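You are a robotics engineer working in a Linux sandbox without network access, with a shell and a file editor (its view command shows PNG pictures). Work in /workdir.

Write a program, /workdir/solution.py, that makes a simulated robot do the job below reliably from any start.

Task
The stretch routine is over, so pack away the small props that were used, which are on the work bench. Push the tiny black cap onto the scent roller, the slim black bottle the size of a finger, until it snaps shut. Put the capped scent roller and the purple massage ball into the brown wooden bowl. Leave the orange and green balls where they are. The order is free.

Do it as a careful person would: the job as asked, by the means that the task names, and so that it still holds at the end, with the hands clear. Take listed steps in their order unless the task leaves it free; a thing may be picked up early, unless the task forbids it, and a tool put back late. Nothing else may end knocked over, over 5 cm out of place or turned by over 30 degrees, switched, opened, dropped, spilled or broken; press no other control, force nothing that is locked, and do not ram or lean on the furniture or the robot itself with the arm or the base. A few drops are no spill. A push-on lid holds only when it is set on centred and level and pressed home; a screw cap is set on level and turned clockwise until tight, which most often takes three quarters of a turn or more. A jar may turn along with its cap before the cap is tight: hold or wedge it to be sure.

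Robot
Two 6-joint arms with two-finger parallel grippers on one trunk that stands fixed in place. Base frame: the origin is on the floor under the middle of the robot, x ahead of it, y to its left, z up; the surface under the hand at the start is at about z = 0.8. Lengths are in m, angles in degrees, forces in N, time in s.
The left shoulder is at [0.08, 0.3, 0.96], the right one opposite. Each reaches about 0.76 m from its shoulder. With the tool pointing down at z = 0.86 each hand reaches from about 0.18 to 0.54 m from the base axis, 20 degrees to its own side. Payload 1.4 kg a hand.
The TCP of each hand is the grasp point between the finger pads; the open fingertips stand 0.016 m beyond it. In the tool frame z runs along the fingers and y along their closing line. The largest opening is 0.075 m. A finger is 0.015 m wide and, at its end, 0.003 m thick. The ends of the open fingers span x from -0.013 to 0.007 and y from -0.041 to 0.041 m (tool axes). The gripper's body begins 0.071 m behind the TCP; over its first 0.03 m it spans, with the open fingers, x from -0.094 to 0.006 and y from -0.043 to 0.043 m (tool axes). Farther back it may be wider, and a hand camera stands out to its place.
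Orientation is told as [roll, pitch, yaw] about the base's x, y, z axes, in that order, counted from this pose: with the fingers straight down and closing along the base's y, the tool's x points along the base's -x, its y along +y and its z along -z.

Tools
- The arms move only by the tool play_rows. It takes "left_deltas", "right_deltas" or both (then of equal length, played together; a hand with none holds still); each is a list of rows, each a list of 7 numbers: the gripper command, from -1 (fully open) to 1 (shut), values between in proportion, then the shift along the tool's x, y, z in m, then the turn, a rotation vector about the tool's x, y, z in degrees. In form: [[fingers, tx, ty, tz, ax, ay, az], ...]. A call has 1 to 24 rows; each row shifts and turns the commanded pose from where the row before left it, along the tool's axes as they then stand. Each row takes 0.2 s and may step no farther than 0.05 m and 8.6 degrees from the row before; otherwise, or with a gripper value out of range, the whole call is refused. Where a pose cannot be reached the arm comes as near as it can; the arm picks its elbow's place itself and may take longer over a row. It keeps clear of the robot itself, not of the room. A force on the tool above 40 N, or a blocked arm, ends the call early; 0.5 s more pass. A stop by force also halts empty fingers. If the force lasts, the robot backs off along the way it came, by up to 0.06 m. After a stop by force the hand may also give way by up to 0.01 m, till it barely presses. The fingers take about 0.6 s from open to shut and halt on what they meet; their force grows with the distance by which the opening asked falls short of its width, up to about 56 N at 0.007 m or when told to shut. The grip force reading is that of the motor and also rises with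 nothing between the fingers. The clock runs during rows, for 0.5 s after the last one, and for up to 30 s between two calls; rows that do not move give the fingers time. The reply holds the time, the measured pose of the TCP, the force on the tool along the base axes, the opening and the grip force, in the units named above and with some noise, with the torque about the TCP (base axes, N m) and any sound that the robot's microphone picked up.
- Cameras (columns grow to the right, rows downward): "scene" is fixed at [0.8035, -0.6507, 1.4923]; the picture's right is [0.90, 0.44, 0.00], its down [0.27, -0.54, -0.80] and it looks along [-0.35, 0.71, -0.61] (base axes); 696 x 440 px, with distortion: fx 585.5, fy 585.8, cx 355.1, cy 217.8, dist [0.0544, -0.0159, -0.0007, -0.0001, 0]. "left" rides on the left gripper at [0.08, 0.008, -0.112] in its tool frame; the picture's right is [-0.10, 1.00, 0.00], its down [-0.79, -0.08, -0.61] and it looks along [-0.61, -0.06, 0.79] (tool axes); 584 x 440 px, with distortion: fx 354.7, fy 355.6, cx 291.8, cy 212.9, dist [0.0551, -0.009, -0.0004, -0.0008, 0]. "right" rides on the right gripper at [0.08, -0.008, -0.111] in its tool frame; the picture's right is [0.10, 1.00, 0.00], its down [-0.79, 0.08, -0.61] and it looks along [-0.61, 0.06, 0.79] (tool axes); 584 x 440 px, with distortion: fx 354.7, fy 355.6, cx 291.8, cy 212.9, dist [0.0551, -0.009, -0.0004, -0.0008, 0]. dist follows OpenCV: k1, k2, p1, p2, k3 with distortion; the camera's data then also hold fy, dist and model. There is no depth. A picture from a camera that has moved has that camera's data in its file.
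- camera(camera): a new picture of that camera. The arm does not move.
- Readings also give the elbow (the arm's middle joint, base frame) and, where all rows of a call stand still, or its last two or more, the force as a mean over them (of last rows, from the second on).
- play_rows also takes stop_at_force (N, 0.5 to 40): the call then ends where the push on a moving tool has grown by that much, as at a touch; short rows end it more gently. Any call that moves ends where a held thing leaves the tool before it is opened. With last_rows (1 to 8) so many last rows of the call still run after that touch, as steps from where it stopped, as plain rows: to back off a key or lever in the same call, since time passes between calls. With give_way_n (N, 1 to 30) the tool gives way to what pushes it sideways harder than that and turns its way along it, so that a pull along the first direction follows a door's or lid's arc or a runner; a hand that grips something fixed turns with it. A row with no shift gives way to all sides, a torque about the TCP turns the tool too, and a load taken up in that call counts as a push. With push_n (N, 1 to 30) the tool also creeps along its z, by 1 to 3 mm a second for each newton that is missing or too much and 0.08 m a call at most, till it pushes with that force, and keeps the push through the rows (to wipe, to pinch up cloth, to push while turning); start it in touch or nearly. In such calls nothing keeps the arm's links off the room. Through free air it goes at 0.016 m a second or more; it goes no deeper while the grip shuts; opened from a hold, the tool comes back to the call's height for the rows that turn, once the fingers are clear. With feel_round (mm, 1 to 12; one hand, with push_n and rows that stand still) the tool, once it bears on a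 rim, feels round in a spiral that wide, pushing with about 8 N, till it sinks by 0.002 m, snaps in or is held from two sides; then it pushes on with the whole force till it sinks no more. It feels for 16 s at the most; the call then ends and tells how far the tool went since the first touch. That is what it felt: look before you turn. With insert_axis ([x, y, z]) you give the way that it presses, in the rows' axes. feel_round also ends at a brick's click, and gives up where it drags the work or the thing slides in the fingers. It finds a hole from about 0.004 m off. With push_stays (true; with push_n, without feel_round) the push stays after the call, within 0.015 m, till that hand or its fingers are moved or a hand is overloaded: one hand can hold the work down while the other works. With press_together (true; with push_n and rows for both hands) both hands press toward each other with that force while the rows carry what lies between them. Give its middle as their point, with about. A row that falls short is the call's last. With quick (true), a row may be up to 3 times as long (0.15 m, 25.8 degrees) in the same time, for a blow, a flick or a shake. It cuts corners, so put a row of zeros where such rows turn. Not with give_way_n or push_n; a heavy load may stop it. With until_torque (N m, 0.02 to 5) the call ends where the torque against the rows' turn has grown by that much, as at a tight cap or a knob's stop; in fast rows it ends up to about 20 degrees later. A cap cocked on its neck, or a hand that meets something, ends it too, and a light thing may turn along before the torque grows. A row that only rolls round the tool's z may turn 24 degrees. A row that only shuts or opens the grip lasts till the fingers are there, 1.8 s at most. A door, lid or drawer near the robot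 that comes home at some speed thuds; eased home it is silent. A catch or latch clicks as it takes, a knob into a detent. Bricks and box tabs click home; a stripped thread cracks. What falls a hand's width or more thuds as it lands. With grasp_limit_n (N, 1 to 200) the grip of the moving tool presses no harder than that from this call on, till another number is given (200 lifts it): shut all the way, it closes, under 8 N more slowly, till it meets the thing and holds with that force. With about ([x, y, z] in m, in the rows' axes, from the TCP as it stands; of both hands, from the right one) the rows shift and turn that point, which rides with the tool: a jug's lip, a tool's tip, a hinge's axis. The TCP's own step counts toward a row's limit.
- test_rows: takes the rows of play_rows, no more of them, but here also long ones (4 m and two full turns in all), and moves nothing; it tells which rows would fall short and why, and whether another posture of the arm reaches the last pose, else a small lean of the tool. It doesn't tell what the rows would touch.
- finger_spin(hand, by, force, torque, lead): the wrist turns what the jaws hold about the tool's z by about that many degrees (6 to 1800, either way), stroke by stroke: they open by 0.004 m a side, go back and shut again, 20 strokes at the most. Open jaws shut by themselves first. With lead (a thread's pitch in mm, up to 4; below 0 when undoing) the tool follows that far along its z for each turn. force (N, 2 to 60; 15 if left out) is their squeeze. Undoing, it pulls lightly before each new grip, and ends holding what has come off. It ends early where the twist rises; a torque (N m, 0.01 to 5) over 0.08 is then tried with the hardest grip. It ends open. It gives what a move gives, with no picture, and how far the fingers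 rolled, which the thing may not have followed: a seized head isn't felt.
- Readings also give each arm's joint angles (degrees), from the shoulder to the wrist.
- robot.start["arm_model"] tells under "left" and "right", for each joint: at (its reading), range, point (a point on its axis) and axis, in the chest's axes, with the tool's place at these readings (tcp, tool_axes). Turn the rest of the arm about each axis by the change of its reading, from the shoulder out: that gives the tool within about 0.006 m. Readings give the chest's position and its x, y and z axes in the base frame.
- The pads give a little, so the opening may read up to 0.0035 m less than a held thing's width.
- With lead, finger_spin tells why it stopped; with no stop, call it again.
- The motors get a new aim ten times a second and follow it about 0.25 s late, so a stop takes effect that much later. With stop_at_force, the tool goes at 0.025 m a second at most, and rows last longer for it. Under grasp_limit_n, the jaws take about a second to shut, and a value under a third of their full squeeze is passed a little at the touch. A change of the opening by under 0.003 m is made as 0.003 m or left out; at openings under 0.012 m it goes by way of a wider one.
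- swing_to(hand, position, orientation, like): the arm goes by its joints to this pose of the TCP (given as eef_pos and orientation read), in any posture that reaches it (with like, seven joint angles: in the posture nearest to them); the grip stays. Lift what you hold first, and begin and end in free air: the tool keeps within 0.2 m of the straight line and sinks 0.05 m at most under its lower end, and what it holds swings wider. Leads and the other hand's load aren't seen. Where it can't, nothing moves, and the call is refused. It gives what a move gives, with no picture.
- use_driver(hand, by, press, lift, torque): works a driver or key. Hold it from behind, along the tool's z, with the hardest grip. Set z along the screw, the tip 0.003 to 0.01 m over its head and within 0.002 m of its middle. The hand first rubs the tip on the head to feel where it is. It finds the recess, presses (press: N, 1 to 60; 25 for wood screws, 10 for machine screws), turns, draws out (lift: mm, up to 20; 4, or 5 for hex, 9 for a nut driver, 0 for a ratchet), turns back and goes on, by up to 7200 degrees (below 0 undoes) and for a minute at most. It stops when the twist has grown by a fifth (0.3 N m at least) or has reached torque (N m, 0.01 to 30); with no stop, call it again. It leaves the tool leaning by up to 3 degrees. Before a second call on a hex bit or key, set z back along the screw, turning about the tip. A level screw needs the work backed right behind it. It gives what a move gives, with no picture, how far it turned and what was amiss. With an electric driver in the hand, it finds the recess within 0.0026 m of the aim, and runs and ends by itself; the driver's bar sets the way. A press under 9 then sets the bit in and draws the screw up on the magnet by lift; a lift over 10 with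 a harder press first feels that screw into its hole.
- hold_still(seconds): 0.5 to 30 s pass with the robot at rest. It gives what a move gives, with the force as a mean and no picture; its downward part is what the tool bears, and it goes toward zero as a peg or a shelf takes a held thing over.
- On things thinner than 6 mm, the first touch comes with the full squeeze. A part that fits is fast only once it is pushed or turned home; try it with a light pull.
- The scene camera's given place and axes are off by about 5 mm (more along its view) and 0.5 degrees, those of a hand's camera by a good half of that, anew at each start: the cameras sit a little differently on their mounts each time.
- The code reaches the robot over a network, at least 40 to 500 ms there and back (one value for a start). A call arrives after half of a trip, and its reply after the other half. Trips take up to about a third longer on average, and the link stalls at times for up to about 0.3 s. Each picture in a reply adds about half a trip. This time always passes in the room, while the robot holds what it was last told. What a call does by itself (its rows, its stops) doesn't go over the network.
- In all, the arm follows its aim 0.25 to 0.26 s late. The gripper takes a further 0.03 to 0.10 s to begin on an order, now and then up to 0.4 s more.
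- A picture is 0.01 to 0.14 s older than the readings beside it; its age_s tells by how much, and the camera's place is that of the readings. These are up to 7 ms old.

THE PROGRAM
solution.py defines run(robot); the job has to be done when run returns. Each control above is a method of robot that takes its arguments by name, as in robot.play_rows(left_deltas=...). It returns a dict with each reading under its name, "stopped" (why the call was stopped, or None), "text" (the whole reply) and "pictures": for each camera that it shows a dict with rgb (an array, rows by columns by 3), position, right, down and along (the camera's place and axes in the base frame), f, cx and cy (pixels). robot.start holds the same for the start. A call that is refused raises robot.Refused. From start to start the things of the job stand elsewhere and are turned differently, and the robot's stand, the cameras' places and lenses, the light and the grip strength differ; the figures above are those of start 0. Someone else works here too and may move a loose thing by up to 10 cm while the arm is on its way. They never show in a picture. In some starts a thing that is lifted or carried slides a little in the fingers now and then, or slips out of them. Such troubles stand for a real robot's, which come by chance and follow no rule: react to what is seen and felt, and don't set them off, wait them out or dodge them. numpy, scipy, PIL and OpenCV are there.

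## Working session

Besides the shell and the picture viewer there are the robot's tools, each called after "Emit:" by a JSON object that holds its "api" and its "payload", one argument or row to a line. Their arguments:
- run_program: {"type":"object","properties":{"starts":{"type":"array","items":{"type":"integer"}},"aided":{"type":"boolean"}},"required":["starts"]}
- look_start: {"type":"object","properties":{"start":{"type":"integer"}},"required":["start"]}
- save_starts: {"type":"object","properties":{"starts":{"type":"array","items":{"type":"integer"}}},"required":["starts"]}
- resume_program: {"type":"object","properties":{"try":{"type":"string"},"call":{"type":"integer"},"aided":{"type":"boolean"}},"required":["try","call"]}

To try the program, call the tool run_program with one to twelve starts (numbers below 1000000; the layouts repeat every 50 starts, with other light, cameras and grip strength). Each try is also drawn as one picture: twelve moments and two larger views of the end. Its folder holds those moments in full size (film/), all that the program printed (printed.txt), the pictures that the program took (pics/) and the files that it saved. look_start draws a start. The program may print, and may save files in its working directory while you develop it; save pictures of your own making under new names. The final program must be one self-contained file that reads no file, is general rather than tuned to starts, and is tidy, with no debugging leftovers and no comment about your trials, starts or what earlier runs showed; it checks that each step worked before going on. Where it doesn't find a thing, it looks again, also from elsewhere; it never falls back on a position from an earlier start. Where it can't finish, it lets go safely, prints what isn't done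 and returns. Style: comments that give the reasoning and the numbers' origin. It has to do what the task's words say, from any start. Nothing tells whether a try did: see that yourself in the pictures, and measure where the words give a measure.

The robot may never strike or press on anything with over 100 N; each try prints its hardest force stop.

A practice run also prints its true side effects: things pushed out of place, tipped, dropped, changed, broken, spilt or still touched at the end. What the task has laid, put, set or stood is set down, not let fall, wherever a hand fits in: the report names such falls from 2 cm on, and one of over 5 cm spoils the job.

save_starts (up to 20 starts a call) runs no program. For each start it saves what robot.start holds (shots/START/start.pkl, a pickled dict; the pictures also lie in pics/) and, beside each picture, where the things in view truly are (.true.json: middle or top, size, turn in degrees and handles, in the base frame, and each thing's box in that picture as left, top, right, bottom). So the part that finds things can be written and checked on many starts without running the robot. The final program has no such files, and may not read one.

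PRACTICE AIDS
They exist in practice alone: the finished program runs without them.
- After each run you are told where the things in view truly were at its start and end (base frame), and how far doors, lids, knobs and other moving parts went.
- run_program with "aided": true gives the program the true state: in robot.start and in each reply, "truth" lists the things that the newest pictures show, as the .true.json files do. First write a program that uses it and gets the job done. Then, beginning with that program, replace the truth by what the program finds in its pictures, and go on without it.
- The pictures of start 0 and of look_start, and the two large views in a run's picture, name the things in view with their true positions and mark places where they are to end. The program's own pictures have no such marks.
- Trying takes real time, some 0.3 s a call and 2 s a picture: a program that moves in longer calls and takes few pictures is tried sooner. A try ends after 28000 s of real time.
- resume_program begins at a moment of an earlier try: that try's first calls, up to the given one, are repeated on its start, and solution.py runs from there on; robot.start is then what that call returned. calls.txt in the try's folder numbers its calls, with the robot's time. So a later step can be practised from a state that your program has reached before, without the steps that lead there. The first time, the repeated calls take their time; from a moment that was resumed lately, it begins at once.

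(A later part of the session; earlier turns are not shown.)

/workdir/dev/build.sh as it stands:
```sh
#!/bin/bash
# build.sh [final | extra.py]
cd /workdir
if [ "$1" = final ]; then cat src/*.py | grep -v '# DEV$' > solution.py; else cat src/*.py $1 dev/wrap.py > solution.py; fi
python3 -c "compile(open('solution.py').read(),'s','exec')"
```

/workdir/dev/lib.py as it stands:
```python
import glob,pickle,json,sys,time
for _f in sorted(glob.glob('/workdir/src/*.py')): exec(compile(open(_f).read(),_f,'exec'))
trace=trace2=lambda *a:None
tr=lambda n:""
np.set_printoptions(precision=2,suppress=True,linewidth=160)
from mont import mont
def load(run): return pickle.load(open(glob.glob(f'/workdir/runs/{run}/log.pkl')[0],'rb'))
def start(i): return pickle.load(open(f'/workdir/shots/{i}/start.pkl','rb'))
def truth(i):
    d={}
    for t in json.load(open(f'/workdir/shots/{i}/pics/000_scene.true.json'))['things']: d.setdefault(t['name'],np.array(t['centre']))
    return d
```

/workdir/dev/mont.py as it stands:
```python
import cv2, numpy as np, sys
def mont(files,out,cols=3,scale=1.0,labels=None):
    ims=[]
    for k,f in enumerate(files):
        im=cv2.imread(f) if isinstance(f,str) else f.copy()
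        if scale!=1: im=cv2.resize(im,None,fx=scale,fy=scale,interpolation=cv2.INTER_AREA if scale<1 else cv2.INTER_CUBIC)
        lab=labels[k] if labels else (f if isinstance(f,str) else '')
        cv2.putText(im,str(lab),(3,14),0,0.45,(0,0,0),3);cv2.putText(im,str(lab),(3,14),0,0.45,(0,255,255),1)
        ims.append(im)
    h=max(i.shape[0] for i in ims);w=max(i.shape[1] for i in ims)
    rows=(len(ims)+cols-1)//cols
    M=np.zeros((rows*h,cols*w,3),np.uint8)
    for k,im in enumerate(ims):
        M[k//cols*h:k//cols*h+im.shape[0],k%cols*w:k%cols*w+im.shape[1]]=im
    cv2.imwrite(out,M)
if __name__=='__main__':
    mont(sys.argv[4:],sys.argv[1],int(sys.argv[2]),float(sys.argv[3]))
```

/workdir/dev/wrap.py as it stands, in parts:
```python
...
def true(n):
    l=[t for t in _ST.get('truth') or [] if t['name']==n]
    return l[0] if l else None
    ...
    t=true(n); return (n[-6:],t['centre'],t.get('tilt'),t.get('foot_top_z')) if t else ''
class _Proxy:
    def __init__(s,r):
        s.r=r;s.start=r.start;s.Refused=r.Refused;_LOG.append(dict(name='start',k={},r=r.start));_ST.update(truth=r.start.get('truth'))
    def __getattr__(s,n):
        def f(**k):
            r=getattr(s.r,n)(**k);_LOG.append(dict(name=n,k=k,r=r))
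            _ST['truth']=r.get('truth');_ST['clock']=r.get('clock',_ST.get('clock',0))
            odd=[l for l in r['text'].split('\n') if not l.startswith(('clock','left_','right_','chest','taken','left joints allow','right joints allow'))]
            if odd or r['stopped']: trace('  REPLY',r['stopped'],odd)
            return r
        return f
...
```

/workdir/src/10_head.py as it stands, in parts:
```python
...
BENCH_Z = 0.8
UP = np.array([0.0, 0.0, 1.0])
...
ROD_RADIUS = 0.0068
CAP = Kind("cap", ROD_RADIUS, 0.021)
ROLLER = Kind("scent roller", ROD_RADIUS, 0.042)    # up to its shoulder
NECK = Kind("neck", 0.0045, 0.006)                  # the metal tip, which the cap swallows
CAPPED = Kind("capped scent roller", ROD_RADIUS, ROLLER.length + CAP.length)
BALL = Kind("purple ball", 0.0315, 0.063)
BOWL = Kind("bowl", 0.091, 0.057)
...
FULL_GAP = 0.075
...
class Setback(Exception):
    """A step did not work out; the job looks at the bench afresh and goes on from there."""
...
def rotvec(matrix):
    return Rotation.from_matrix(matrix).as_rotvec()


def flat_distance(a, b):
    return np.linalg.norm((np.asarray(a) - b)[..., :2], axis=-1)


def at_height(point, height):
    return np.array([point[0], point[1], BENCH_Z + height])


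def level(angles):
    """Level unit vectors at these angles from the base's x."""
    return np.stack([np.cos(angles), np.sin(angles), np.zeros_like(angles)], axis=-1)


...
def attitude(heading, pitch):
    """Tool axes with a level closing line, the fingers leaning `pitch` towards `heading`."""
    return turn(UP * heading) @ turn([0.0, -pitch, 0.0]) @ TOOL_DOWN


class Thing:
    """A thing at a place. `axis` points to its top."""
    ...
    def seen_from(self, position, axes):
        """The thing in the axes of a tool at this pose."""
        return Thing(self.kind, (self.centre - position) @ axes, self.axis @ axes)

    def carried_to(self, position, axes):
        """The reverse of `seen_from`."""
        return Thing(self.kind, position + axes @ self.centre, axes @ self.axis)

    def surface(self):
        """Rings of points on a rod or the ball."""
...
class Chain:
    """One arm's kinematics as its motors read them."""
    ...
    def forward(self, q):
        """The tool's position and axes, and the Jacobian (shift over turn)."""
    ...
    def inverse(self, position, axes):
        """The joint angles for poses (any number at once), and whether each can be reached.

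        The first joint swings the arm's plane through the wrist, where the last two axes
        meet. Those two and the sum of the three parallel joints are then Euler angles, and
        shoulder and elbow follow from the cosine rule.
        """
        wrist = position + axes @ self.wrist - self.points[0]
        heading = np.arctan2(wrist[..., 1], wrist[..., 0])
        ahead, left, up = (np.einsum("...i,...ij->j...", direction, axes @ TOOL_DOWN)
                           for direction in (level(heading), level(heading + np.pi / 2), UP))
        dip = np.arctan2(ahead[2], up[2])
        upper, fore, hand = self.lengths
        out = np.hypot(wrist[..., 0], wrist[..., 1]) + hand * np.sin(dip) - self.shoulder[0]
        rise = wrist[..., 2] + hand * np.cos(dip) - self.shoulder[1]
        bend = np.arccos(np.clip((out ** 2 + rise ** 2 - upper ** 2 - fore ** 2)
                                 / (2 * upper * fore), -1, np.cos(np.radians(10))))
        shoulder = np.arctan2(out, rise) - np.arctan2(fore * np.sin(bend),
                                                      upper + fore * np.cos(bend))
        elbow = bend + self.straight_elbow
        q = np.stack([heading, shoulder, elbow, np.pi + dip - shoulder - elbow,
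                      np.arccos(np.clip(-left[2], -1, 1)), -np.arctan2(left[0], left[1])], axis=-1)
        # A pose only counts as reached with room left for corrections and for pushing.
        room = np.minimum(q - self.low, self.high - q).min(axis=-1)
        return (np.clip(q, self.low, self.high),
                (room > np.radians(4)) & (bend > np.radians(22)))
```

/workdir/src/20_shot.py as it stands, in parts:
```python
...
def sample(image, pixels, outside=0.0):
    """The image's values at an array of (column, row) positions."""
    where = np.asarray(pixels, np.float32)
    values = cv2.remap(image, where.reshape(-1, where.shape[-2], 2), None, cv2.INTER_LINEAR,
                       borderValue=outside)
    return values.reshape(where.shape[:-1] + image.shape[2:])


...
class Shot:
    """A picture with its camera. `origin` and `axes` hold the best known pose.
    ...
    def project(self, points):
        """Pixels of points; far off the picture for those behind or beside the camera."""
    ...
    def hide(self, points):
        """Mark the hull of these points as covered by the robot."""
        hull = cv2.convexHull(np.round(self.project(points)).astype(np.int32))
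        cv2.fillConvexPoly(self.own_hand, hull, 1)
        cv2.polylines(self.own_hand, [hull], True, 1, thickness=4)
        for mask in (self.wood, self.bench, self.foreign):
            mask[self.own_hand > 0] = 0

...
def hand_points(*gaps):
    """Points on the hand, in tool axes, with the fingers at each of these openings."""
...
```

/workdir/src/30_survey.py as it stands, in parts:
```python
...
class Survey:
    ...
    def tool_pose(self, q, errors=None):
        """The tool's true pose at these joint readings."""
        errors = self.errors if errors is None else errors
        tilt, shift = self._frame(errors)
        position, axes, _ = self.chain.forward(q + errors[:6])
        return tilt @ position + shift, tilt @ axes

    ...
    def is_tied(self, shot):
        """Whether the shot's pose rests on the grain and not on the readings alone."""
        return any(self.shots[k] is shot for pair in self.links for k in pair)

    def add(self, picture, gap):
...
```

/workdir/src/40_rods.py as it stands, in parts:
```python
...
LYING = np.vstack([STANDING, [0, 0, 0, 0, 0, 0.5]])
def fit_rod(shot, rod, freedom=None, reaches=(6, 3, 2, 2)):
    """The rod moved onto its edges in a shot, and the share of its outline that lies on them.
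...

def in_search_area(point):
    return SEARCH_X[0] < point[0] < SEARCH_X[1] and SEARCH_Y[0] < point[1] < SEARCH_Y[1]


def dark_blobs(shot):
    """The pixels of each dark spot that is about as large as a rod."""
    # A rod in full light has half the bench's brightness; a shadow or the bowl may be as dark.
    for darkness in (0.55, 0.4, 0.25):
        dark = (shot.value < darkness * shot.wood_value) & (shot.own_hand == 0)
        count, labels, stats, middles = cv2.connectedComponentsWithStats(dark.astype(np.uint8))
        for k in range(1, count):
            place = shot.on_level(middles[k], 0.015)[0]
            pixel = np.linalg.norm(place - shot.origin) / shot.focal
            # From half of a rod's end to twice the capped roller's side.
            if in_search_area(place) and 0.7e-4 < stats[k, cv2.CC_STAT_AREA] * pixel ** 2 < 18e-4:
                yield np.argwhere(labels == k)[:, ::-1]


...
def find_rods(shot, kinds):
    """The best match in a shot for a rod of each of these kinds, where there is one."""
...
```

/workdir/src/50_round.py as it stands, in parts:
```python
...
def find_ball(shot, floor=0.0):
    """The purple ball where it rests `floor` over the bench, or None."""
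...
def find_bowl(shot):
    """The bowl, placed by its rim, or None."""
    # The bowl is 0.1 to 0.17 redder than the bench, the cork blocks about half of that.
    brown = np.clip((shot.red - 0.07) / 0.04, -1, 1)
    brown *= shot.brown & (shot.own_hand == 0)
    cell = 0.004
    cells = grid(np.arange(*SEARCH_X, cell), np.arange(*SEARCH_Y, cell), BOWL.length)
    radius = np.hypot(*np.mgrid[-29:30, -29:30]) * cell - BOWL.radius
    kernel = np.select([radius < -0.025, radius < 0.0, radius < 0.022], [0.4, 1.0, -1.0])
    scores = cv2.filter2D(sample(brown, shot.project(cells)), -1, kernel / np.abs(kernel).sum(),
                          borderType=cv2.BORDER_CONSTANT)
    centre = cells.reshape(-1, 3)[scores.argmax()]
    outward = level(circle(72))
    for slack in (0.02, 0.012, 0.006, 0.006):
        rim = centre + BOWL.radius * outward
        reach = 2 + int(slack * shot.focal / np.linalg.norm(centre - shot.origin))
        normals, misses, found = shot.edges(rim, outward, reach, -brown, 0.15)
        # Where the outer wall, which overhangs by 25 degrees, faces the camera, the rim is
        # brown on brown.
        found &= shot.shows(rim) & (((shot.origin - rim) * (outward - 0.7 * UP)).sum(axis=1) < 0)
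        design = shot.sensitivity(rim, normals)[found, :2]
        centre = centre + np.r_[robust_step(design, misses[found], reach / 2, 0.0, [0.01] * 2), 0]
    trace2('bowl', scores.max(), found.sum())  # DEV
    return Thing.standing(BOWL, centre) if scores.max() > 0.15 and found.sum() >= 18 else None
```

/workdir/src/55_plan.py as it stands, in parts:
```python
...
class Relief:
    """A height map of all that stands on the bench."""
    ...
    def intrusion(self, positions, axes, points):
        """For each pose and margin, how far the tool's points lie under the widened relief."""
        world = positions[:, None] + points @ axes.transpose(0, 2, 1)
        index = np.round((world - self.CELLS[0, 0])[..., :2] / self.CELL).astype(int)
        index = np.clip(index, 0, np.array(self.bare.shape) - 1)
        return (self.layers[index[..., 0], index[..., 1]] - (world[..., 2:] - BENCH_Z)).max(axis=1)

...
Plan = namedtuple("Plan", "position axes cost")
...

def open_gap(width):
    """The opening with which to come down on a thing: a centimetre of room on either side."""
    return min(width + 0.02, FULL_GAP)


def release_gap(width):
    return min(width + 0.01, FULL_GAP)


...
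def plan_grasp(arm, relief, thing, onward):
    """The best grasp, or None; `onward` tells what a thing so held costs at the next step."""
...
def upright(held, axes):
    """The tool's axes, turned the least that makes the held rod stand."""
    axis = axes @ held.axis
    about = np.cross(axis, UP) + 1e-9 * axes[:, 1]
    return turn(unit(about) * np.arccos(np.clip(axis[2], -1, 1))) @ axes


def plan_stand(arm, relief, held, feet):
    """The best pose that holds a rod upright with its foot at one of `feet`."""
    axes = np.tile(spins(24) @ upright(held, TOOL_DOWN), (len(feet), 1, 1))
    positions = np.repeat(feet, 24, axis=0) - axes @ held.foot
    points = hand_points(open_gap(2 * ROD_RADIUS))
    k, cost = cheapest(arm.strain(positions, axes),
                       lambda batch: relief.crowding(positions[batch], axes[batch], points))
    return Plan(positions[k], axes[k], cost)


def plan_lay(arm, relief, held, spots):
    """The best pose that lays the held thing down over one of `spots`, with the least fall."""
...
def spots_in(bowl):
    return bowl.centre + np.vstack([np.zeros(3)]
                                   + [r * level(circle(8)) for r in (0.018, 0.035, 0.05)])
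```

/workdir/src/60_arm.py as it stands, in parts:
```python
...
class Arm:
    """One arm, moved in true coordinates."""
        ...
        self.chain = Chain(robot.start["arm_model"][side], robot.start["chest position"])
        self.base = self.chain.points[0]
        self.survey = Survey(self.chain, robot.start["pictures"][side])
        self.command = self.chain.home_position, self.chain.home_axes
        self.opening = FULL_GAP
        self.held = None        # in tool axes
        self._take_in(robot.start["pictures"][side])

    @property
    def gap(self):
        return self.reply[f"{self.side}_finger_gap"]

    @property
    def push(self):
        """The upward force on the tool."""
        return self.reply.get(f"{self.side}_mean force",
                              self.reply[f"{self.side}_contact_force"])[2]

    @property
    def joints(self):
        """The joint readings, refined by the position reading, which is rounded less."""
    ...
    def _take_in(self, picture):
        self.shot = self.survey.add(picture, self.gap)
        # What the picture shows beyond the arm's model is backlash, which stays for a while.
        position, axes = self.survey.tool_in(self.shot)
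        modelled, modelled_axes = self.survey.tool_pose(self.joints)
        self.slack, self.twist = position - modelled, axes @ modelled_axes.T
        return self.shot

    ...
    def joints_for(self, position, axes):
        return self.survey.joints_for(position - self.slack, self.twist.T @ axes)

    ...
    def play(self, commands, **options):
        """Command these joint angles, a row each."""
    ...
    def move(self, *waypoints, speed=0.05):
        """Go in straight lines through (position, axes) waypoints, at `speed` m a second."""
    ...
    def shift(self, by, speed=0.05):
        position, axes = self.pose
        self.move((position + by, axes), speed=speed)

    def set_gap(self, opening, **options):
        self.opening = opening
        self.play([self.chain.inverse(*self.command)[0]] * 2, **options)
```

```bash
cd /workdir && python3 - <<'E'
p='src/55_plan.py';s=open(p).read()
s=s.replace("    return Plan(positions[k], axes[k], cost)\n","    return None if k is None else Plan(positions[k], axes[k], cost)\n")
s=s.replace('''def open_gap(''','''def cost_of(plan):
    return plan.cost if plan else np.inf


def open_gap(''')
open(p,'w').write(s)
p='src/40_rods.py';s=open(p).read()
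a=s.index('def in_search_area');b=s.index('def dark_blobs')
s=s[:a]+s[b:]
open(p,'w').write(s)
E
cat > src/70_job.py <<'E'
# ---------------------------------------------------------------- the job

class Job:
    """Decides each step from what was last seen, so that any mishap only costs another round."""

    MIDDLE = np.array([0.5, -0.08, BENCH_Z])    # within easy reach of both arms
    STEEPEST_PUSH = np.radians(47)

    def __init__(self, robot):
        self.robot = robot
        self.arms = [Arm(robot, side) for side in ("left", "right")]
        self.parked = set()
        self.rods = [CAP, ROLLER]
        self.things = {}
        self.notice_scene(robot.start["pictures"]["scene"])

    # -- seeing

    def in_bowl(self, thing):
        return BOWL in self.things and flat_distance(thing.centre, self.things[BOWL].centre) < 0.065

    def notice(self, shot):
        """Note where a shot shows the things that no hand holds, and return those."""
        held = [arm.held.kind for arm in self.arms if arm.held]
        seen = {BOWL: find_bowl(shot), BALL: None if BALL in held else find_ball(shot)}
        loose = [kind for kind in self.rods if kind not in held]
        for kind in loose:
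            if kind in self.things:
                rod, on_edges = fit_rod(shot, self.things[kind], reaches=(10, 6, 3, 2, 2))
                trace('   track', kind.name, round(on_edges, 2))  # DEV
                if on_edges > 0.65:
                    seen[kind] = rod
        if not all(kind in seen for kind in loose):
            seen = find_rods(shot, loose) | seen
        seen = {kind: thing for kind, thing in seen.items() if thing}
        self.things |= seen
        trace_seen(seen)  # DEV
        return seen

    def notice_scene(self, picture=None):
        shot = Shot(picture or self.robot.camera(camera="scene")["pictures"]["scene"])
        for arm in self.arms:
            position, axes = arm.pose
            shot.hide(position + 1.1 * hand_points(arm.gap) @ axes.T)
        return self.notice(shot)

    def look(self, arm):
        shot = arm.look()
        if arm.held:
            self.check_hold(arm)
        return self.notice(shot)

    def view(self, arm, point, aside=0.0):
        """Look at a point from above and before it, with the hand `aside` to its left."""
        heading, distance = arm.heading(point), flat_distance(point, arm.base)
        # The camera looks 38 degrees ahead of the fingers; leaning them gains reach.
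        pitch = np.interp(distance, [0.5, 0.8], np.radians([0, 25]))
        radius = np.interp(distance, [0.3, 0.5, 0.8], [0.22, 0.41, 0.53])
        position = at_height(arm.base + radius * level(heading + aside / distance), 0.14)
        self.travel(arm, position, attitude(heading + aside / distance, pitch),
                    None if arm.held else FULL_GAP)
        return self.look(arm)

    def locate(self, arm, kind):
        """Measure a thing with this arm's camera, searching for it if need be."""
        trace('locate', arm.side, kind.name)  # DEV
        # A held thing blocks the middle of the picture.
        sides = [0.09, -0.09] if arm.held else [0.0, 0.12, -0.12]
        for aside in sides:
            if kind in self.things and kind in self.view(arm, self.things[kind].centre, aside):
                return self.things[kind]
            self.notice_scene()
        for y in np.sign(arm.base[1]) * np.array([0.35, 0.15, -0.05, -0.25]):
            for x in (0.35, 0.65):
                if kind in self.view(arm, [x, y, 0.0]) or (
                        kind in self.notice_scene()
                        and kind in self.view(arm, self.things[kind].centre, sides[0])):
                    return self.things[kind]
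        self.things.pop(kind, None)
        raise Setback(f"the {kind.name} is nowhere to be seen")

    def check_hold(self, arm):
        """Follow a held rod as it slides in the fingers."""
        if arm.gap < arm.held.kind.radius:
            raise Setback(f"the {arm.held.kind.name} slipped out")
        trace_held(arm)  # DEV

    # -- moving

    def relief(self, arm, *without):
        held = [other.held.kind for other in self.arms if other.held]
        return Relief([thing for kind, thing in self.things.items()
                       if kind not in (*without, *held)], arm.survey.shots[-8:])

    def other(self, arm):
        return self.arms[arm is self.arms[0]]

    def nearest_arm(self, *kinds):
        places = [self.things[kind].centre for kind in kinds if kind in self.things]
        return min(self.arms, key=lambda arm: flat_distance(places or self.MIDDLE, arm.base).max())

    def park(self, arm):
        if arm not in self.parked:
            outward = 0.5 * np.sign(arm.base[1])
            self._go(arm, at_height(arm.base + 0.28 * level(outward), 0.15),
                     attitude(outward, 0.0), FULL_GAP)
            self.parked.add(arm)

    def travel(self, arm, position, axes, opening=None):
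        self.park(self.other(arm))
        self.parked.discard(arm)
        self._go(arm, position, axes, opening)

    def _go(self, arm, position, axes, opening):
        """Rise, swing over by the joints and come straight down on a pose.

        An empty hand stays above all props; a load is carried no higher than it must be.
        """
        start, start_axes = arm.pose
        first, last = arm.joints, arm.joints_for(position, axes)[0]
        steps = 2 + int(max(flat_distance(start, position) / 0.02,
                            np.abs(last - first).max() / 0.1))
        positions, attitudes = (np.array(column) for column in zip(
            *[arm.pose_at(q) for q in np.linspace(first, last, steps)]))
        points = hand_points(arm.gap)
        if arm.held:
            points = np.vstack([points, arm.held.surface()])
        needed = positions[:, 2] + 0.016 + self.relief(arm).intrusion(positions, attitudes,
                                                                      points)[:, -1]
        if not arm.held and flat_distance(start, position) > 0.03:
            needed = np.maximum(needed, BENCH_Z + 0.085 - (attitudes[:, 2] @ points.T).min(axis=1))
        # Start to climb early, as the arm cuts corners.
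        apart = flat_distance(positions[:, None], positions)
        positions[:, 2] = np.maximum(positions[:, 2],
                                     (needed - np.maximum(apart - 0.02, 0.0)).max(axis=1))
        if positions[0, 2] > start[2] + 0.003:
            arm.move((positions[0], start_axes), speed=0.07)
        if opening is not None:
            arm.opening = opening
        arm.move(*zip(positions[1:], attitudes[1:]), speed=0.11 if arm.held else 0.2)
        if np.linalg.norm(positions[-1] - position) > 0.003:
            arm.move((position, axes), speed=0.07)

    def approach(self, arm, kind, planner, heights):
        """Come down to the pose that `planner` finds at a thing, by way of these heights over it.

        The thing is measured anew before each step down. If it has been moved, all starts
        over. Returns the plan as last corrected, or None if the planner has none.
        """
        seen = self.look(arm)
        for _ in range(5):
            thing = seen.get(kind) or self.locate(arm, kind)
            plan = planner(thing)
            trace('approach', arm.side, kind.name, plan and (plan.position * 1e3, plan.cost))  # DEV
            if not plan:
                return None
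            self.travel(arm, plan.position + UP * heights[0], plan.axes,
                        None if arm.held else open_gap(plan.width))
            for height in heights[1:]:
                seen = self.look(arm)
                if (kind not in seen or seen[kind].stands != thing.stands
                        or flat_distance(seen[kind].centre, thing.centre) > 0.008):
                    break
                position = plan.position + seen[kind].centre - thing.centre
                arm.move((position + UP * height, plan.axes), speed=0.04)
            else:
                return plan._replace(position=position)
        raise Setback(f"the {kind.name} was not where it had seemed to be")

    # -- handling

    def pick(self, arm, kind, onward=lambda held: 0.0):
        """Take hold of a thing. False if this arm has no grasp that suits `onward`."""
        def planner(thing):
            return plan_grasp(arm, self.relief(arm, kind), thing, onward)

        grasp = self.approach(arm, kind, planner, (0.07 if kind is BALL else 0.04, 0.006, 0.0))
        if not grasp:
            return False
        # The cap must not slip under the push; the others only have their weight to bear.
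        arm.set_gap(grasp.width + 0.005)
        arm.set_gap(0.0, grasp_limit_n=45 if kind is CAP else 30)
        trace('closed', arm.gap)  # DEV
        if abs(arm.gap - grasp.width + 0.001) > 0.004:
            raise Setback(f"the fingers missed the {kind.name}")
        thing = self.things[kind]
        shot = arm.look()
        if kind is not BALL:
            thing = fit_rod(shot, thing)[0]
        arm.held = thing.seen_from(*arm.pose)
        trace('held', arm.held.centre * 1e3, arm.held.axis)  # DEV
        trace_held(arm)  # DEV
        return True

    def let_go(self, arm):
        """Open the fingers a little and lift them straight off."""
        if arm.held:
            self.things[arm.held.kind] = arm.held.carried_to(*arm.pose)
            trace_held(arm)  # DEV
        arm.held = None
        arm.set_gap(release_gap(max(arm.gap, 2 * ROD_RADIUS)))
        position, axes = arm.pose
        lowest = position[2] + (hand_points(arm.gap) @ axes[2]).min()
        arm.shift(UP * max(BENCH_Z + 0.085 - lowest, 0.0))

    def free_spots(self, arm, kind):
        """Bare spots of bench with room all round, the nearest to the middle first."""
        relief = self.relief(arm, kind)
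        bare = cv2.morphologyEx(relief.bare.astype(np.uint8), cv2.MORPH_CLOSE, np.ones((15, 15)))
        room = cv2.distanceTransform(bare * (relief.layers[..., 0] == 0), cv2.DIST_L2, 3)
        spots, room = Relief.CELLS[::10, ::10], room[::10, ::10] * Relief.CELL
        # The floor beyond the bench's edge has the wood's colour, but where a thing stands
        # there is bench.
        good = (room > 0.045) & (spots[..., 0] > min(t.centre[0] for t in self.things.values()))
        costs = flat_distance(spots, self.MIDDLE) + 2 * np.maximum(0.1 - room, 0.0)
        return spots[good][np.argsort(costs[good])]

    def stand(self, arm, spot):
        """Stand the held rod on a spot of the bench."""
        for height in (0.016, 0.004, -0.001):
            plan = plan_stand(arm, self.relief(arm), arm.held, [spot])
            if not plan:
                raise Setback(f"no room to stand the {arm.held.kind.name}")
            if height > 0.01:
                self.travel(arm, plan.position + UP * height, plan.axes)
            else:
                arm.move((plan.position + UP * height, plan.axes), speed=0.03)
            self.look(arm)
        self.let_go(arm)

    def restand(self, arm, kind, spot):
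        """Take a rod, however it stands or lies, and stand it on a spot."""
        trace('restand', arm.side, kind.name, spot)  # DEV
        relief = self.relief(arm, kind)
        if not self.pick(arm, kind, lambda held: cost_of(plan_stand(arm, relief, held, [spot]))):
            raise Setback(f"the {kind.name} is out of reach")
        self.stand(arm, spot)

    def grasp_for_bowl(self, held):
        """A rod can only be laid flat if it is held across the fingers."""
        return 0.0 if held.kind is BALL else 20 * held.axis[2] ** 2

    def handover_spot(self, arm, kind):
        """A spot from which the other arm can take a thing to the bowl."""
        taker, relief = self.other(arm), self.relief(arm, kind)
        spots = self.free_spots(arm, kind)[:40:2]
        if not len(spots):
            raise Setback("no bare spot on the bench")
        costs = [cost_of(plan_grasp(taker, relief, Thing.standing(kind, spot), self.grasp_for_bowl))
                 + 0.1 * rank + (cost_of(plan_stand(arm, relief, arm.held, [spot + 0.02 * UP]))
                                 if arm.held else 0.0)
                 for rank, spot in enumerate(spots)]
        trace('handover', np.array(costs), spots[np.argmin(costs)])  # DEV
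        return spots[np.argmin(costs)]

    # -- capping

    def cap_roller(self):
        arm = self.nearest_arm(CAP, ROLLER)
        roller, cap = self.locate(arm, ROLLER), self.locate(arm, CAP)
        for rod in (roller, cap):
            if not rod.stands:
                return self.restand(arm, rod.kind, self.free_spots(arm, rod.kind)[0])
        relief = self.relief(arm, CAP, ROLLER)

        def push_cost(held):
            if held.axis[2] > -np.cos(self.STEEPEST_PUSH):
                return np.inf
            # A centimetre of reach is kept in hand for what the next pictures may correct.
            top = self.things[ROLLER].top
            return 2 * cost_of(plan_stand(arm, relief, held,
                                          [top + 0.01 * level(arm.heading(top))]))

        if not self.pick(arm, CAP, push_cost):
            far = max((roller, cap), key=lambda rod: flat_distance(rod.centre, arm.base))
            return self.restand(arm, far.kind, self.free_spots(arm, far.kind)[0])
        for _ in range(6):
            if self.seat_cap(arm) and self.press_cap(arm):
                return self.stand(arm, self.handover_spot(arm, CAPPED))
        raise Setback("the cap would not go on")

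    def seat_cap(self, arm):
        """Lower the held cap over the roller's neck. False if it came to rest on top of it."""
        def planner(roller):
            return roller.stands and plan_stand(arm, self.relief(arm, ROLLER), arm.held,
                                                [roller.top])

        def off():
            roller = self.look(arm).get(ROLLER)
            miss = roller and arm.held.carried_to(*arm.pose).foot - roller.top
            trace('  off', roller and miss * 1e3)  # DEV
            return miss

        def aim(height, speed):
            axes = upright(arm.held, plan.axes)
            arm.move((self.things[ROLLER].top + UP * height - axes @ arm.held.foot, axes),
                     speed=speed)

        hover = NECK.length + 0.003
        plan = self.approach(arm, ROLLER, planner, (0.025, hover))
        if not plan:
            raise Setback("the roller cannot be capped where it is")
        for _ in range(5):
            miss = off()
            if miss is None or np.linalg.norm(miss[:2]) > 0.008:
                return False
            if np.linalg.norm(miss[:2]) < 0.0008:
                break
            aim(hover, 0.02)
        for height in (0.004, 0.0):
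            aim(height, 0.01)
            miss = off()
            if miss is None or np.linalg.norm(miss[:2]) > 0.008:
                break
            if miss[2] < 0.0035:
                return True
        arm.shift(UP * 0.012)
        return False

    def press_cap(self, arm):
        """Push the seated cap home; True if the roller then hangs from it."""
        rest = arm.joints
        _, axes, jacobian = arm.chain.forward(rest)
        sink = (jacobian[:3] + np.cross(jacobian[3:].T, axes @ arm.held.foot).T)[2]
        for force in range(4, 37, 4):
            arm.play([rest - force * sink / arm.STIFFNESS] * 3)
            trace('  press', force, arm.push, (arm.chain.forward(arm.joints)[0] - arm.chain.forward(rest)[0]) * 1e3, np.degrees(arm.joints - rest), tr('roller cap'), tr('scent roller'))  # DEV
            if "snap" in str(arm.reply.get("heard")):
                break
        arm.play([rest - part * force * sink / arm.STIFFNESS for part in (0.75, 0.5, 0.25, 0, 0)])
        self.look(arm)  # DEV
        arm.shift(UP * 0.014, speed=0.03)
        shot = arm.look()
        cap = arm.held.carried_to(*arm.pose)
        capped = Thing(CAPPED, cap.centre - cap.axis * ROLLER.length / 2, cap.axis)
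        capped, hanging = fit_rod(shot, capped, np.diag([0.002] * 3 + [0.03] * 3))
        _, standing = fit_rod(shot, self.things[ROLLER])
        trace('  lifted', hanging, standing, tr('roller cap'), tr('scent roller'))  # DEV
        if hanging < 0.4 or standing > hanging:
            return False
        arm.held = capped.seen_from(*arm.pose)
        self.rods = [CAPPED]
        self.things = {kind: self.things[kind] for kind in (BALL, BOWL) if kind in self.things}
        self.things[CAPPED] = capped
        return True

    # -- packing

    def pack(self, kind):
        """Put a thing into the bowl, or else bring it to where the bowl's arm can take it."""
        arm = self.nearest_arm(BOWL)
        self.locate(arm, BOWL)
        if self.in_bowl(self.locate(arm, kind)):
            return
        if not self.pick(arm, kind, self.grasp_for_bowl):
            raise Setback(f"the {kind.name} is out of reach")

        def planner(bowl):
            return plan_lay(arm, self.relief(arm), arm.held, spots_in(bowl))

        if not self.approach(arm, BOWL, planner, (0.07, 0.015, 0.0)):
            raise Setback("the bowl is out of reach")
        self.look(arm)  # DEV
        self.let_go(arm)
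        self.view(arm, self.things[BOWL].centre)


def run(robot):
    job = Job(robot)
    job.cap_roller()
    if CAP in job.rods:
        job.cap_roller()
    job.pack(CAPPED)
    job.pack(BALL)
    for arm in job.arms:
        job.park(arm)
E
python3 - <<'E'
p='/workdir/src/60_arm.py';s=open(p).read()
s=s.replace('''    @property
    def pose(self):
        position, axes = self.survey.tool_pose(self.joints)
        return position + self.slack, self.twist @ axes
''','''    def pose_at(self, q):
        position, axes = self.survey.tool_pose(q)
        return position + self.slack, self.twist @ axes

    @property
    def pose(self):
        return self.pose_at(self.joints)
''')
open(p,'w').write(s)
p='/workdir/dev/wrap.py';s=open(p).read()
s=s.replace("class _Proxy:",'''trace2=lambda *a:None
def _tc(kind):
    if kind is BALL:
        l=[t for t in _ST.get('truth') or [] if t['name']=='massage ball' and t['centre'][0]<0.83];t=l[0] if l else None
    else: t=true({CAP:'roller cap',ROLLER:'scent roller',CAPPED:'scent roller',BOWL:'ball bowl'}[kind])
    return t
def trace_seen(seen):
    trace('  seen',*['%s%s%s e%s;'%(k.name.split()[0],'' if t.stands else ' LYING',(t.centre[:2]*1e3).round(),((t.centre-_tc(k)['centre'])[:2]*1e3).round() if _tc(k) else '') for k,t in seen.items()])
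def trace_held(arm):
    t=_tc(arm.held.kind);c=arm.held.carried_to(*arm.pose)
    if t: trace('  HELD true-est',((t['centre']-c.centre)*1e3).round(1),'tilt',t.get('tilt'),round(np.degrees(np.arccos(min(1,abs(c.axis[2]))))),'z',t.get('foot_top_z'),'gap',arm.gap,'tied',arm.survey.is_tied(arm.shot))
class _Proxy:''')
open(p,'w').write(s)
E
sed -i 's/^trace=trace2=/trace=trace2=trace_seen=trace_held=/' dev/lib.py; dev/build.sh
```

```text
(no output)
```

Emit:
{"api": "run_program", "payload": {
  "starts": [0,9],
  "aided": true
}}

```text
start 0: the program crashed; ended at 0 s after 0 calls; force stops 0; side effects: none; picture: runs/008_start0/film.png
truly, at the start (base frame, m): scent roller middle [0.55, -0.236, 0.824], turned 177.0 degrees; massage ball middle [0.339, 0.073, 0.831], turned -151.0 degrees; ball bowl middle [0.621, 0.145, 0.828], turned 44.0 degrees; add key middle [0.581, -0.305, 0.859], slid to -0.0 (shut 0.0, open 0.002); hold timer middle [0.575, -0.345, 0.829], turned -90.0 degrees; roller cap middle [0.45, -0.12, 0.81], turned 0.0 degrees; sponge middle [0.675, -0.325, 0.816]; yoga block middle [0.665, 0.485, 0.838], turned -9.0 degrees; mat spray trigger middle [0.76, -0.319, 0.98], turned to -0.0 degrees (shut 0.0, open 20.0); stretch strap middle [0.731, -0.499, 0.819], its own corners [[0.568, -0.465, 0.802], [0.761, -0.52, 0.801], [0.761, -0.52, 0.841], [0.568, -0.425, 0.802]], 21% lying open; mat spray middle [0.79, -0.315, 0.912], turned 8.0 degrees
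truly, at the end (base frame, m): scent roller middle [0.55, -0.236, 0.824], turned 177.0 degrees; massage ball middle [0.339, 0.073, 0.831], turned -151.0 degrees; ball bowl middle [0.621, 0.145, 0.828], turned 44.0 degrees; add key middle [0.581, -0.305, 0.859], slid to -0.0 (shut 0.0, open 0.002); hold timer middle [0.575, -0.345, 0.829], turned -90.0 degrees; roller cap middle [0.45, -0.12, 0.81], turned 0.0 degrees; sponge middle [0.675, -0.325, 0.816]; yoga block middle [0.665, 0.485, 0.838], turned -9.0 degrees; mat spray trigger middle [0.76, -0.319, 0.98], turned to -0.0 degrees (shut 0.0, open 20.0); stretch strap middle [0.731, -0.499, 0.819], its own corners [[0.568, -0.465, 0.802], [0.761, -0.52, 0.801], [0.761, -0.52, 0.841], [0.568, -0.425, 0.802]], 21% lying open; mat spray middle [0.79, -0.315, 0.912], turned 8.0 degrees
truly, parts that move: add key slides from 0 (shut) to 2 (open) mm: -0 at the start, -0 to -0 on the way, -0 at the end; mat spray trigger turns from 0 (shut) to 20 (open) degrees: -0 at the start, -0 to -0 on the way, -0 at the end
Traceback (most recent call last):
  File "solution.py", line 1513, in run
    try: _run(_Proxy(robot))
         ~~~~^^^^^^^^^^^^^^^
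  File "solution.py", line 1470, in run
    job = Job(robot)
  File "solution.py", line 1116, in __init__
    self.notice_scene(robot.start["pictures"]["scene"])
    ~~~~~~~~~~~~~~~~~^^^^^^^^^^^^^^^^^^^^^^^^^^^^^^^^^^
  File "solution.py", line 1146, in notice_scene
    return self.notice(shot)
           ~~~~~~~~~~~^^^^^^
  File "solution.py", line 1135, in notice
    seen = find_rods(shot, loose) | seen
           ~~~~~~~~~^^^^^^^^^^^^^
  File "solution.py", line 737, in find_rods
    trace2(length, rod.stands, round(on_edges, 2), round(wood_around(shot, rod), 2), rod.centre)  # DEV
           ^^^^^^
NameError: name 'length' is not defined

start 9: the program crashed; ended at 0 s after 0 calls; force stops 0; side effects: none; picture: runs/008_start9/film.png
truly, at the start (base frame, m): scent roller middle [0.677, -0.167, 0.824], turned -176.0 degrees; massage ball middle [0.419, 0.014, 0.831], turned -99.0 degrees; ball bowl middle [0.731, 0.143, 0.828], turned 140.0 degrees; roller cap middle [0.5, -0.17, 0.81], turned 0.0 degrees; add key middle [0.631, -0.355, 0.859], slid to -0.0 (shut 0.0, open 0.002); hold timer middle [0.625, -0.395, 0.829], turned -90.0 degrees; start key middle [0.631, -0.395, 0.859], slid to -0.0 (shut 0.0, open 0.002); clear key middle [0.631, -0.435, 0.859], slid to -0.0 (shut 0.0, open 0.002); strap ring middle [0.597, -0.495, 0.802], turned 0.0 degrees; sponge middle [0.725, -0.375, 0.816]; yoga block middle [0.715, 0.435, 0.838], turned -9.0 degrees; mat spray trigger middle [0.81, -0.369, 0.98], turned to -0.0 degrees (shut 0.0, open 20.0)
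truly, at the end (base frame, m): scent roller middle [0.677, -0.167, 0.824], turned -176.0 degrees; massage ball middle [0.419, 0.014, 0.831], turned -99.0 degrees; ball bowl middle [0.731, 0.143, 0.828], turned 140.0 degrees; roller cap middle [0.5, -0.17, 0.81], turned 0.0 degrees; add key middle [0.631, -0.355, 0.859], slid to -0.0 (shut 0.0, open 0.002); hold timer middle [0.625, -0.395, 0.829], turned -90.0 degrees; start key middle [0.631, -0.395, 0.859], slid to -0.0 (shut 0.0, open 0.002); clear key middle [0.631, -0.435, 0.859], slid to -0.0 (shut 0.0, open 0.002); strap ring middle [0.597, -0.495, 0.802], turned 0.0 degrees; sponge middle [0.725, -0.375, 0.816]; yoga block middle [0.715, 0.435, 0.838], turned -9.0 degrees; mat spray trigger middle [0.81, -0.369, 0.98], turned to -0.0 degrees (shut 0.0, open 20.0)
truly, parts that move: add key slides from 0 (shut) to 2 (open) mm: -0 at the start, -0 to -0 on the way, -0 at the end; start key slides from 0 (shut) to 2 (open) mm: -0 at the start, -0 to -0 on the way, -0 at the end; clear key slides from 0 (shut) to 2 (open) mm: -0 at the start, -0 to -0 on the way, -0 at the end; mat spray trigger turns from 0 (shut) to 20 (open) degrees: -0 at the start, -0 to -0 on the way, -0 at the end
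Traceback (most recent call last):
  File "solution.py", line 1513, in run
    try: _run(_Proxy(robot))
         ~~~~^^^^^^^^^^^^^^^
  File "solution.py", line 1470, in run
    job = Job(robot)
  File "solution.py", line 1116, in __init__
    self.notice_scene(robot.start["pictures"]["scene"])
    ~~~~~~~~~~~~~~~~~^^^^^^^^^^^^^^^^^^^^^^^^^^^^^^^^^^
  File "solution.py", line 1146, in notice_scene
    return self.notice(shot)
           ~~~~~~~~~~~^^^^^^
  File "solution.py", line 1135, in notice
    seen = find_rods(shot, loose) | seen
           ~~~~~~~~~^^^^^^^^^^^^^
  File "solution.py", line 737, in find_rods
    trace2(length, rod.stands, round(on_edges, 2), round(wood_around(shot, rod), 2), rod.centre)  # DEV
           ^^^^^^
NameError: name 'length' is not defined
```

```bash
cd /workdir && sed -i 's/trace2(length/trace2(kind.name/' src/40_rods.py && cat > dev/names.py <<'E'
import symtable,builtins,ast
src=open('/workdir/solution.py').read();top=symtable.symtable(src,'s','exec')
G={s.get_name() for s in top.get_symbols() if s.is_assigned() or s.is_imported() or s.is_namespace()}|set(dir(builtins))
def walk(t):
    for s in t.get_symbols():
        if s.is_global() and s.is_referenced() and s.get_name() not in G: print('UNDEFINED',s.get_name(),'in',t.get_name())
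    for c in t.get_children(): walk(c)
walk(top)
E
echo 'python3 dev/names.py' >> dev/build.sh; dev/build.sh; wc -l src/*; cd dev; python3 -c "
from lib import *
class R: pass
r=R();r.start=start(0);j=Job(r);print({k.name:t.centre for k,t in j.things.items()})"
```

```text
UNDEFINED self in top
  191 src/10_head.py
  210 src/20_shot.py
  226 src/30_survey.py
  121 src/40_rods.py
   51 src/50_round.py
  172 src/55_plan.py
  130 src/60_arm.py
  376 src/70_job.py
 1477 total
{'scent roller': array([ 0.55, -0.23,  0.82]), 'cap': array([ 0.45, -0.11,  0.81]), 'bowl': array([0.63, 0.15, 0.83]), 'purple ball': array([0.34, 0.09, 0.83])}
```

Emit:
{"api": "run_program", "payload": {
  "starts": [0],
  "aided": true
}}

```text
start 0: the program crashed; ended at 14 s after 10 calls; force stops 0; side effects: none; picture: runs/009_start0/film.png
truly, at the start (base frame, m): scent roller middle [0.55, -0.236, 0.824], turned 177.0 degrees; massage ball middle [0.339, 0.073, 0.831], turned -151.0 degrees; ball bowl middle [0.621, 0.145, 0.828], turned 44.0 degrees; add key middle [0.581, -0.305, 0.859], slid to -0.0 (shut 0.0, open 0.002); hold timer middle [0.575, -0.345, 0.829], turned -90.0 degrees; roller cap middle [0.45, -0.12, 0.81], turned 0.0 degrees; sponge middle [0.675, -0.325, 0.816]; yoga block middle [0.665, 0.485, 0.838], turned -9.0 degrees; mat spray trigger middle [0.76, -0.319, 0.98], turned to -0.0 degrees (shut 0.0, open 20.0); stretch strap middle [0.731, -0.499, 0.819], its own corners [[0.568, -0.465, 0.802], [0.761, -0.52, 0.801], [0.761, -0.52, 0.841], [0.568, -0.425, 0.802]], 21% lying open; mat spray middle [0.79, -0.315, 0.912], turned 8.0 degrees
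truly, at the end (base frame, m): scent roller middle [0.55, -0.236, 0.824], turned 177.0 degrees; massage ball middle [0.339, 0.073, 0.831], turned -151.0 degrees; ball bowl middle [0.621, 0.145, 0.828], turned 44.0 degrees; roller cap middle [0.45, -0.12, 0.81], turned 0.0 degrees; add key middle [0.581, -0.305, 0.859], slid to -0.0 (shut 0.0, open 0.002); hold timer middle [0.575, -0.345, 0.829], turned -90.0 degrees; sponge middle [0.675, -0.325, 0.816]; mat spray trigger middle [0.76, -0.319, 0.98], turned to -0.0 degrees (shut 0.0, open 20.0)
truly, parts that move: add key slides from 0 (shut) to 2 (open) mm: -0 at the start, -0 to -0 on the way, -0 at the end; mat spray trigger turns from 0 (shut) to 20 (open) degrees: -0 at the start, -0 to -0 on the way, -0 at the end; clear key slides from 0 (shut) to 2 (open) mm: -0 at the start, -0 to -0 on the way, -0 at the end
Traceback (most recent call last):
  File "solution.py", line 1513, in run
    try: _run(_Proxy(robot))
         ~~~~^^^^^^^^^^^^^^^
  File "solution.py", line 1471, in run
    job.cap_roller()
    ~~~~~~~~~~~~~~^^
  File "solution.py", line 1377, in cap_roller
    return self.restand(arm, far.kind, self.free_spots(arm, far.kind)[0])
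           ~~~~~~~~~~~~^^^^^^^^^^^^^^^^^^^^^^^^^^^^^^^^^^^^^^^^^^^^^^^^^^
  File "solution.py", line 1337, in restand
    raise Setback(f"the {kind.name} is out of reach")
<run_path>.Setback: the scent roller is out of reach
```

```bash
cd /workdir && cut -c1-170 runs/009_start0/log.txt | head -30; cat >> dev/lib.py <<'E'
class Replay:
    """feeds a logged run's replies back, whatever is asked"""
    class Refused(Exception): pass
    class End(BaseException): pass
    def __init__(s,run,upto=10**9): s.L=load(run);s.start=s.L[0]['r'];s.k=0;s.upto=upto
    def __getattr__(s,n):
        def f(**k):
            s.k+=1
            if s.k>=len(s.L) or s.k>s.upto or s.L[s.k]['name']!=n: raise Replay.End()
            return s.L[s.k]['r']
        return f
def job_at(run,upto):
    """a Job that has seen the run's pictures up to this call"""
    r=Replay(run);j=Job(r)
    for c in r.L[1:upto+1]:
        for a in j.arms:
            if a.side+'_deltas' in c['k']: a.reply=c['r']
            if c['k'].get('camera')==a.side: a._take_in(c['r']['pictures'][a.side]);j.notice(a.shot)
    return j
def show_relief(r,out='/tmp/m.png',extra=()):
    im=cv2.applyColorMap(np.clip(r.layers[...,0]/.07*255,0,255).astype(np.uint8),cv2.COLORMAP_JET);im[r.bare&(r.layers[...,0]==0)]=200
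    mont([im[::-1,::-1].copy()]+list(extra),out,3,1)
E
cd dev; python3 -c "
from lib import *
j=job_at('009_start0',10);a=j.arms[1];s=a.shot;im=s.rgb[...,::-1].copy();im2=im.copy();im2[s.foreign>0]=(0,0,255);im2[s.bench>0]//=2
show_relief(j.relief(a),extra=[im,im2])"
```

```text
[0 0s]   seen scent[ 554. -232.] e[4. 4.]; cap[ 454. -115.] e[4. 5.]; bowl[627. 152.] e[6. 7.]; purple[335.  87.] e[-4. 14.];
[0 0s] locate right scent roller
[1 2s]    moved; miss [ 0.17  1.98 -0.26] [ 0.08  0.21 -0.22  0.17 -0.09 -0.11] q [-0. 26. 91. 64. 90.  0.] F -1.8
[2 5s]    moved; miss [ -1.28 261.14   0.85] [ 0.25 -0.09 -0.02  0.47  0.1   0.14] q [-27.  11.  99.  70.  91.  -0.] F -0.8
[3 7s]    moved; miss [  -0.62 -263.12    0.72] [ 0.05 -0.69  0.56 -0.49  0.    0.25] q [28. 11. 99. 69. 89.  1.] F -3.4
[4 8s]    moved; miss [-1.26  0.39 -0.28] [ 0.05 -0.02  0.14  0.12 -0.02  0.01] q [ 0. 26. 91. 64. 90. -0.] F -2.4
[5 10s]    moved; miss [-1.5  -1.37 -1.19] [-0.19 -0.15  0.6  -0.13 -0.07  0.02] q [ 8. 44. 54. 83. 90.  0.] F -2.0
[6 10s]    track cap 0.96
[6 10s]    track scent roller 1.0
[6 10s]   seen bowl[ 596. -327.] e[ -25. -472.]; cap[ 445. -120.] e[-5. -0.]; scent[ 548. -233.] e[-2.  3.];
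[6 10s] locate right cap
[7 13s]    moved; miss [-0.34 -0.16 -1.39] [-0.05 -0.15  0.52 -0.46 -0.12 -0.03] q [24. 27. 81. 74. 89. -3.] F 0.0
[8 13s]    track cap 1.0
[8 13s]    track scent roller 1.0
[8 13s]   seen purple[336.  73.] e[-3. -0.]; cap[ 449. -121.] e[-1. -1.]; scent[ 550. -236.] e[-0. -0.];
[9 13s]    track cap 1.0
[9 13s]    track scent roller 1.0
[9 13s]   seen purple[336.  73.] e[-3.  0.]; cap[ 449. -121.] e[-1. -1.]; scent[ 550. -236.] e[-0. -0.];
[9 13s] approach right cap None
[9 13s] restand right scent roller [ 0.55 -0.09  0.8 ]
[10 13s]    track cap 1.0
[10 13s]    track scent roller 1.0
[10 13s]   seen purple[336.  73.] e[-3.  0.]; cap[ 449. -121.] e[-1. -1.]; scent[ 550. -237.] e[-0. -1.];
[10 13s] approach right scent roller None
[10 13s] Traceback (most recent call last):
  File "solution.py", line 1513, in run
    try: _run(_Proxy(robot))
         ~~~~^^^^^^^^^^^^^^^
  File "solution.py", line 1471, in run
    job.cap_roller()
```

View /tmp/m.png

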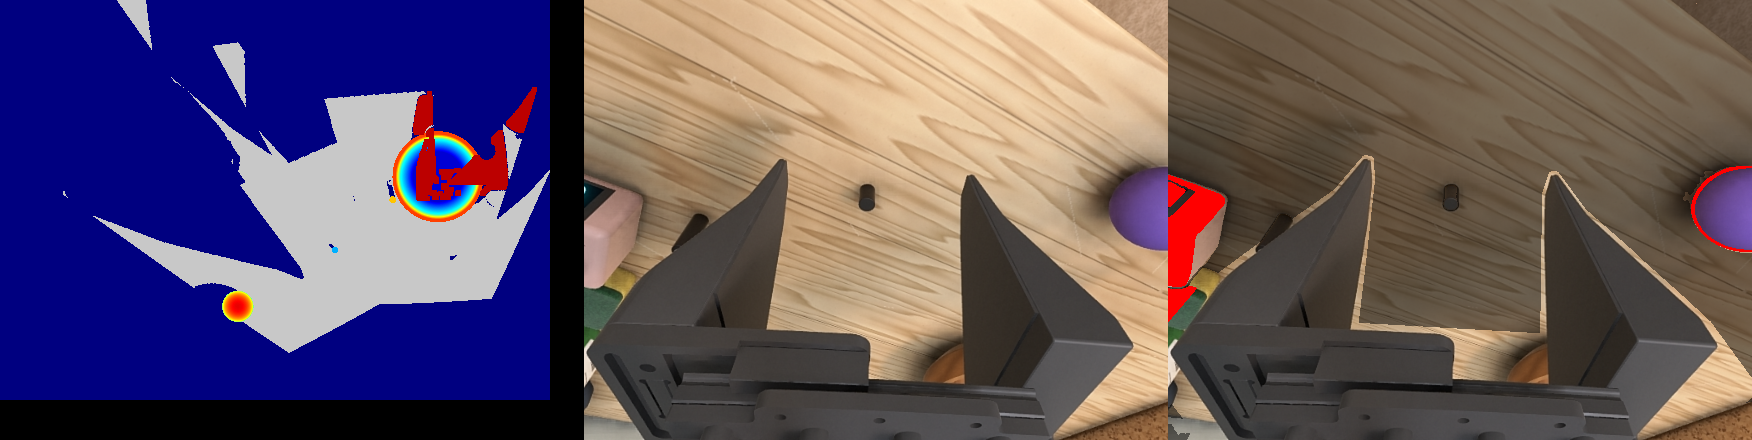

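```bash
cd /workdir && python3 - <<'E'
p='src/10_head.py';s=open(p).read()
s=s.replace('''        q = np.stack([heading, shoulder, elbow, np.pi + dip - shoulder - elbow,
                      np.arccos(np.clip(-left[2], -1, 1)), -np.arctan2(left[0], left[1])], axis=-1)
''','''        mirror = self.axes[0, 2]    # the left arm counts its sideways joints the other way
        q = np.stack([mirror * heading, shoulder, elbow, np.pi + dip - shoulder - elbow,
                      np.arccos(np.clip(-mirror * left[2], -1, 1)),
                      -mirror * np.arctan2(left[0], left[1])], axis=-1)
''')
open(p,'w').write(s)
p='src/50_round.py';s=open(p).read()
a=s.index("    trace2('bowl'")
s=s[:a]+'''    # The pink timer is as red as the bowl, but it is less yellow than the bench.
    inside = shot.project(cells[flat_distance(cells, centre) < BOWL.radius - 0.005])
    yellow = sample(shot.yellow, inside)[sample(brown, inside) > 0]
    trace2('bowl', scores.max(), found.sum(), len(yellow) and np.percentile(yellow, 70), centre)  # DEV
    if scores.max() < 0.15 or found.sum() < 18 or not (yellow > 0.05).sum() > 0.3 * len(yellow):
        return None
    return Thing.standing(BOWL, centre)


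'''
open(p,'w').write(s)
E
sed -i "s/not in G:/not in G|{'self'}:/" dev/names.py; cd dev; cat > t7.py <<'E'
from lib import *
import lib
rng=np.random.default_rng(0)
for side in ('left','right'):
    s=start(0);c=Chain(s['arm_model'][side],s['chest position']);E=[];print(c.axes.round(1).tolist())
    for k in range(200):
        q=np.clip(c.home+rng.normal(0,.4,6),c.low,c.high);p,a,_=c.forward(q);q2,ok=c.inverse(p,a)
        if ok: p2,a2,_=c.forward(q2);E.append([np.linalg.norm(p-p2)*1e3,np.degrees(np.linalg.norm(rotvec(a@a2.T))),np.degrees(abs(q-q2).max())])
    print(len(E),np.percentile(E,[50,95],axis=0).ravel())
lib.trace2=lambda *a: a[0]=='bowl' and print(*a)
j=job_at('009_start0',10)
E
python3 t7.py; cd ..; dev/build.sh
```

```text
[[0.0, 0.0, -1.0], [0.0, 1.0, 0.0], [0.0, 1.0, 0.0], [0.0, 1.0, 0.0], [1.0, -0.0, -0.0], [0.0, -0.0, 1.0]]
178 [0.08 0.01 0.02 0.09 0.01 0.04]
[[0.0, 0.0, 1.0], [-0.0, 1.0, 0.0], [-0.0, 1.0, 0.0], [-0.0, 1.0, 0.0], [-1.0, -0.0, 0.0], [-0.0, 0.0, -1.0]]
169 [0.06 0.01 0.01 0.07 0.01 0.01]
bowl 0.6783447 52 0.25520456 [0.63 0.15 0.86]
bowl 0.15802456 27 -0.0562228 [ 0.6  -0.33  0.86]
bowl 0.10802907 0 0 [0.51 0.09 0.86]
bowl 0.1082316 0 0 [0.51 0.09 0.86]
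bowl 0.108394325 0 0 [0.51 0.09 0.86]
```

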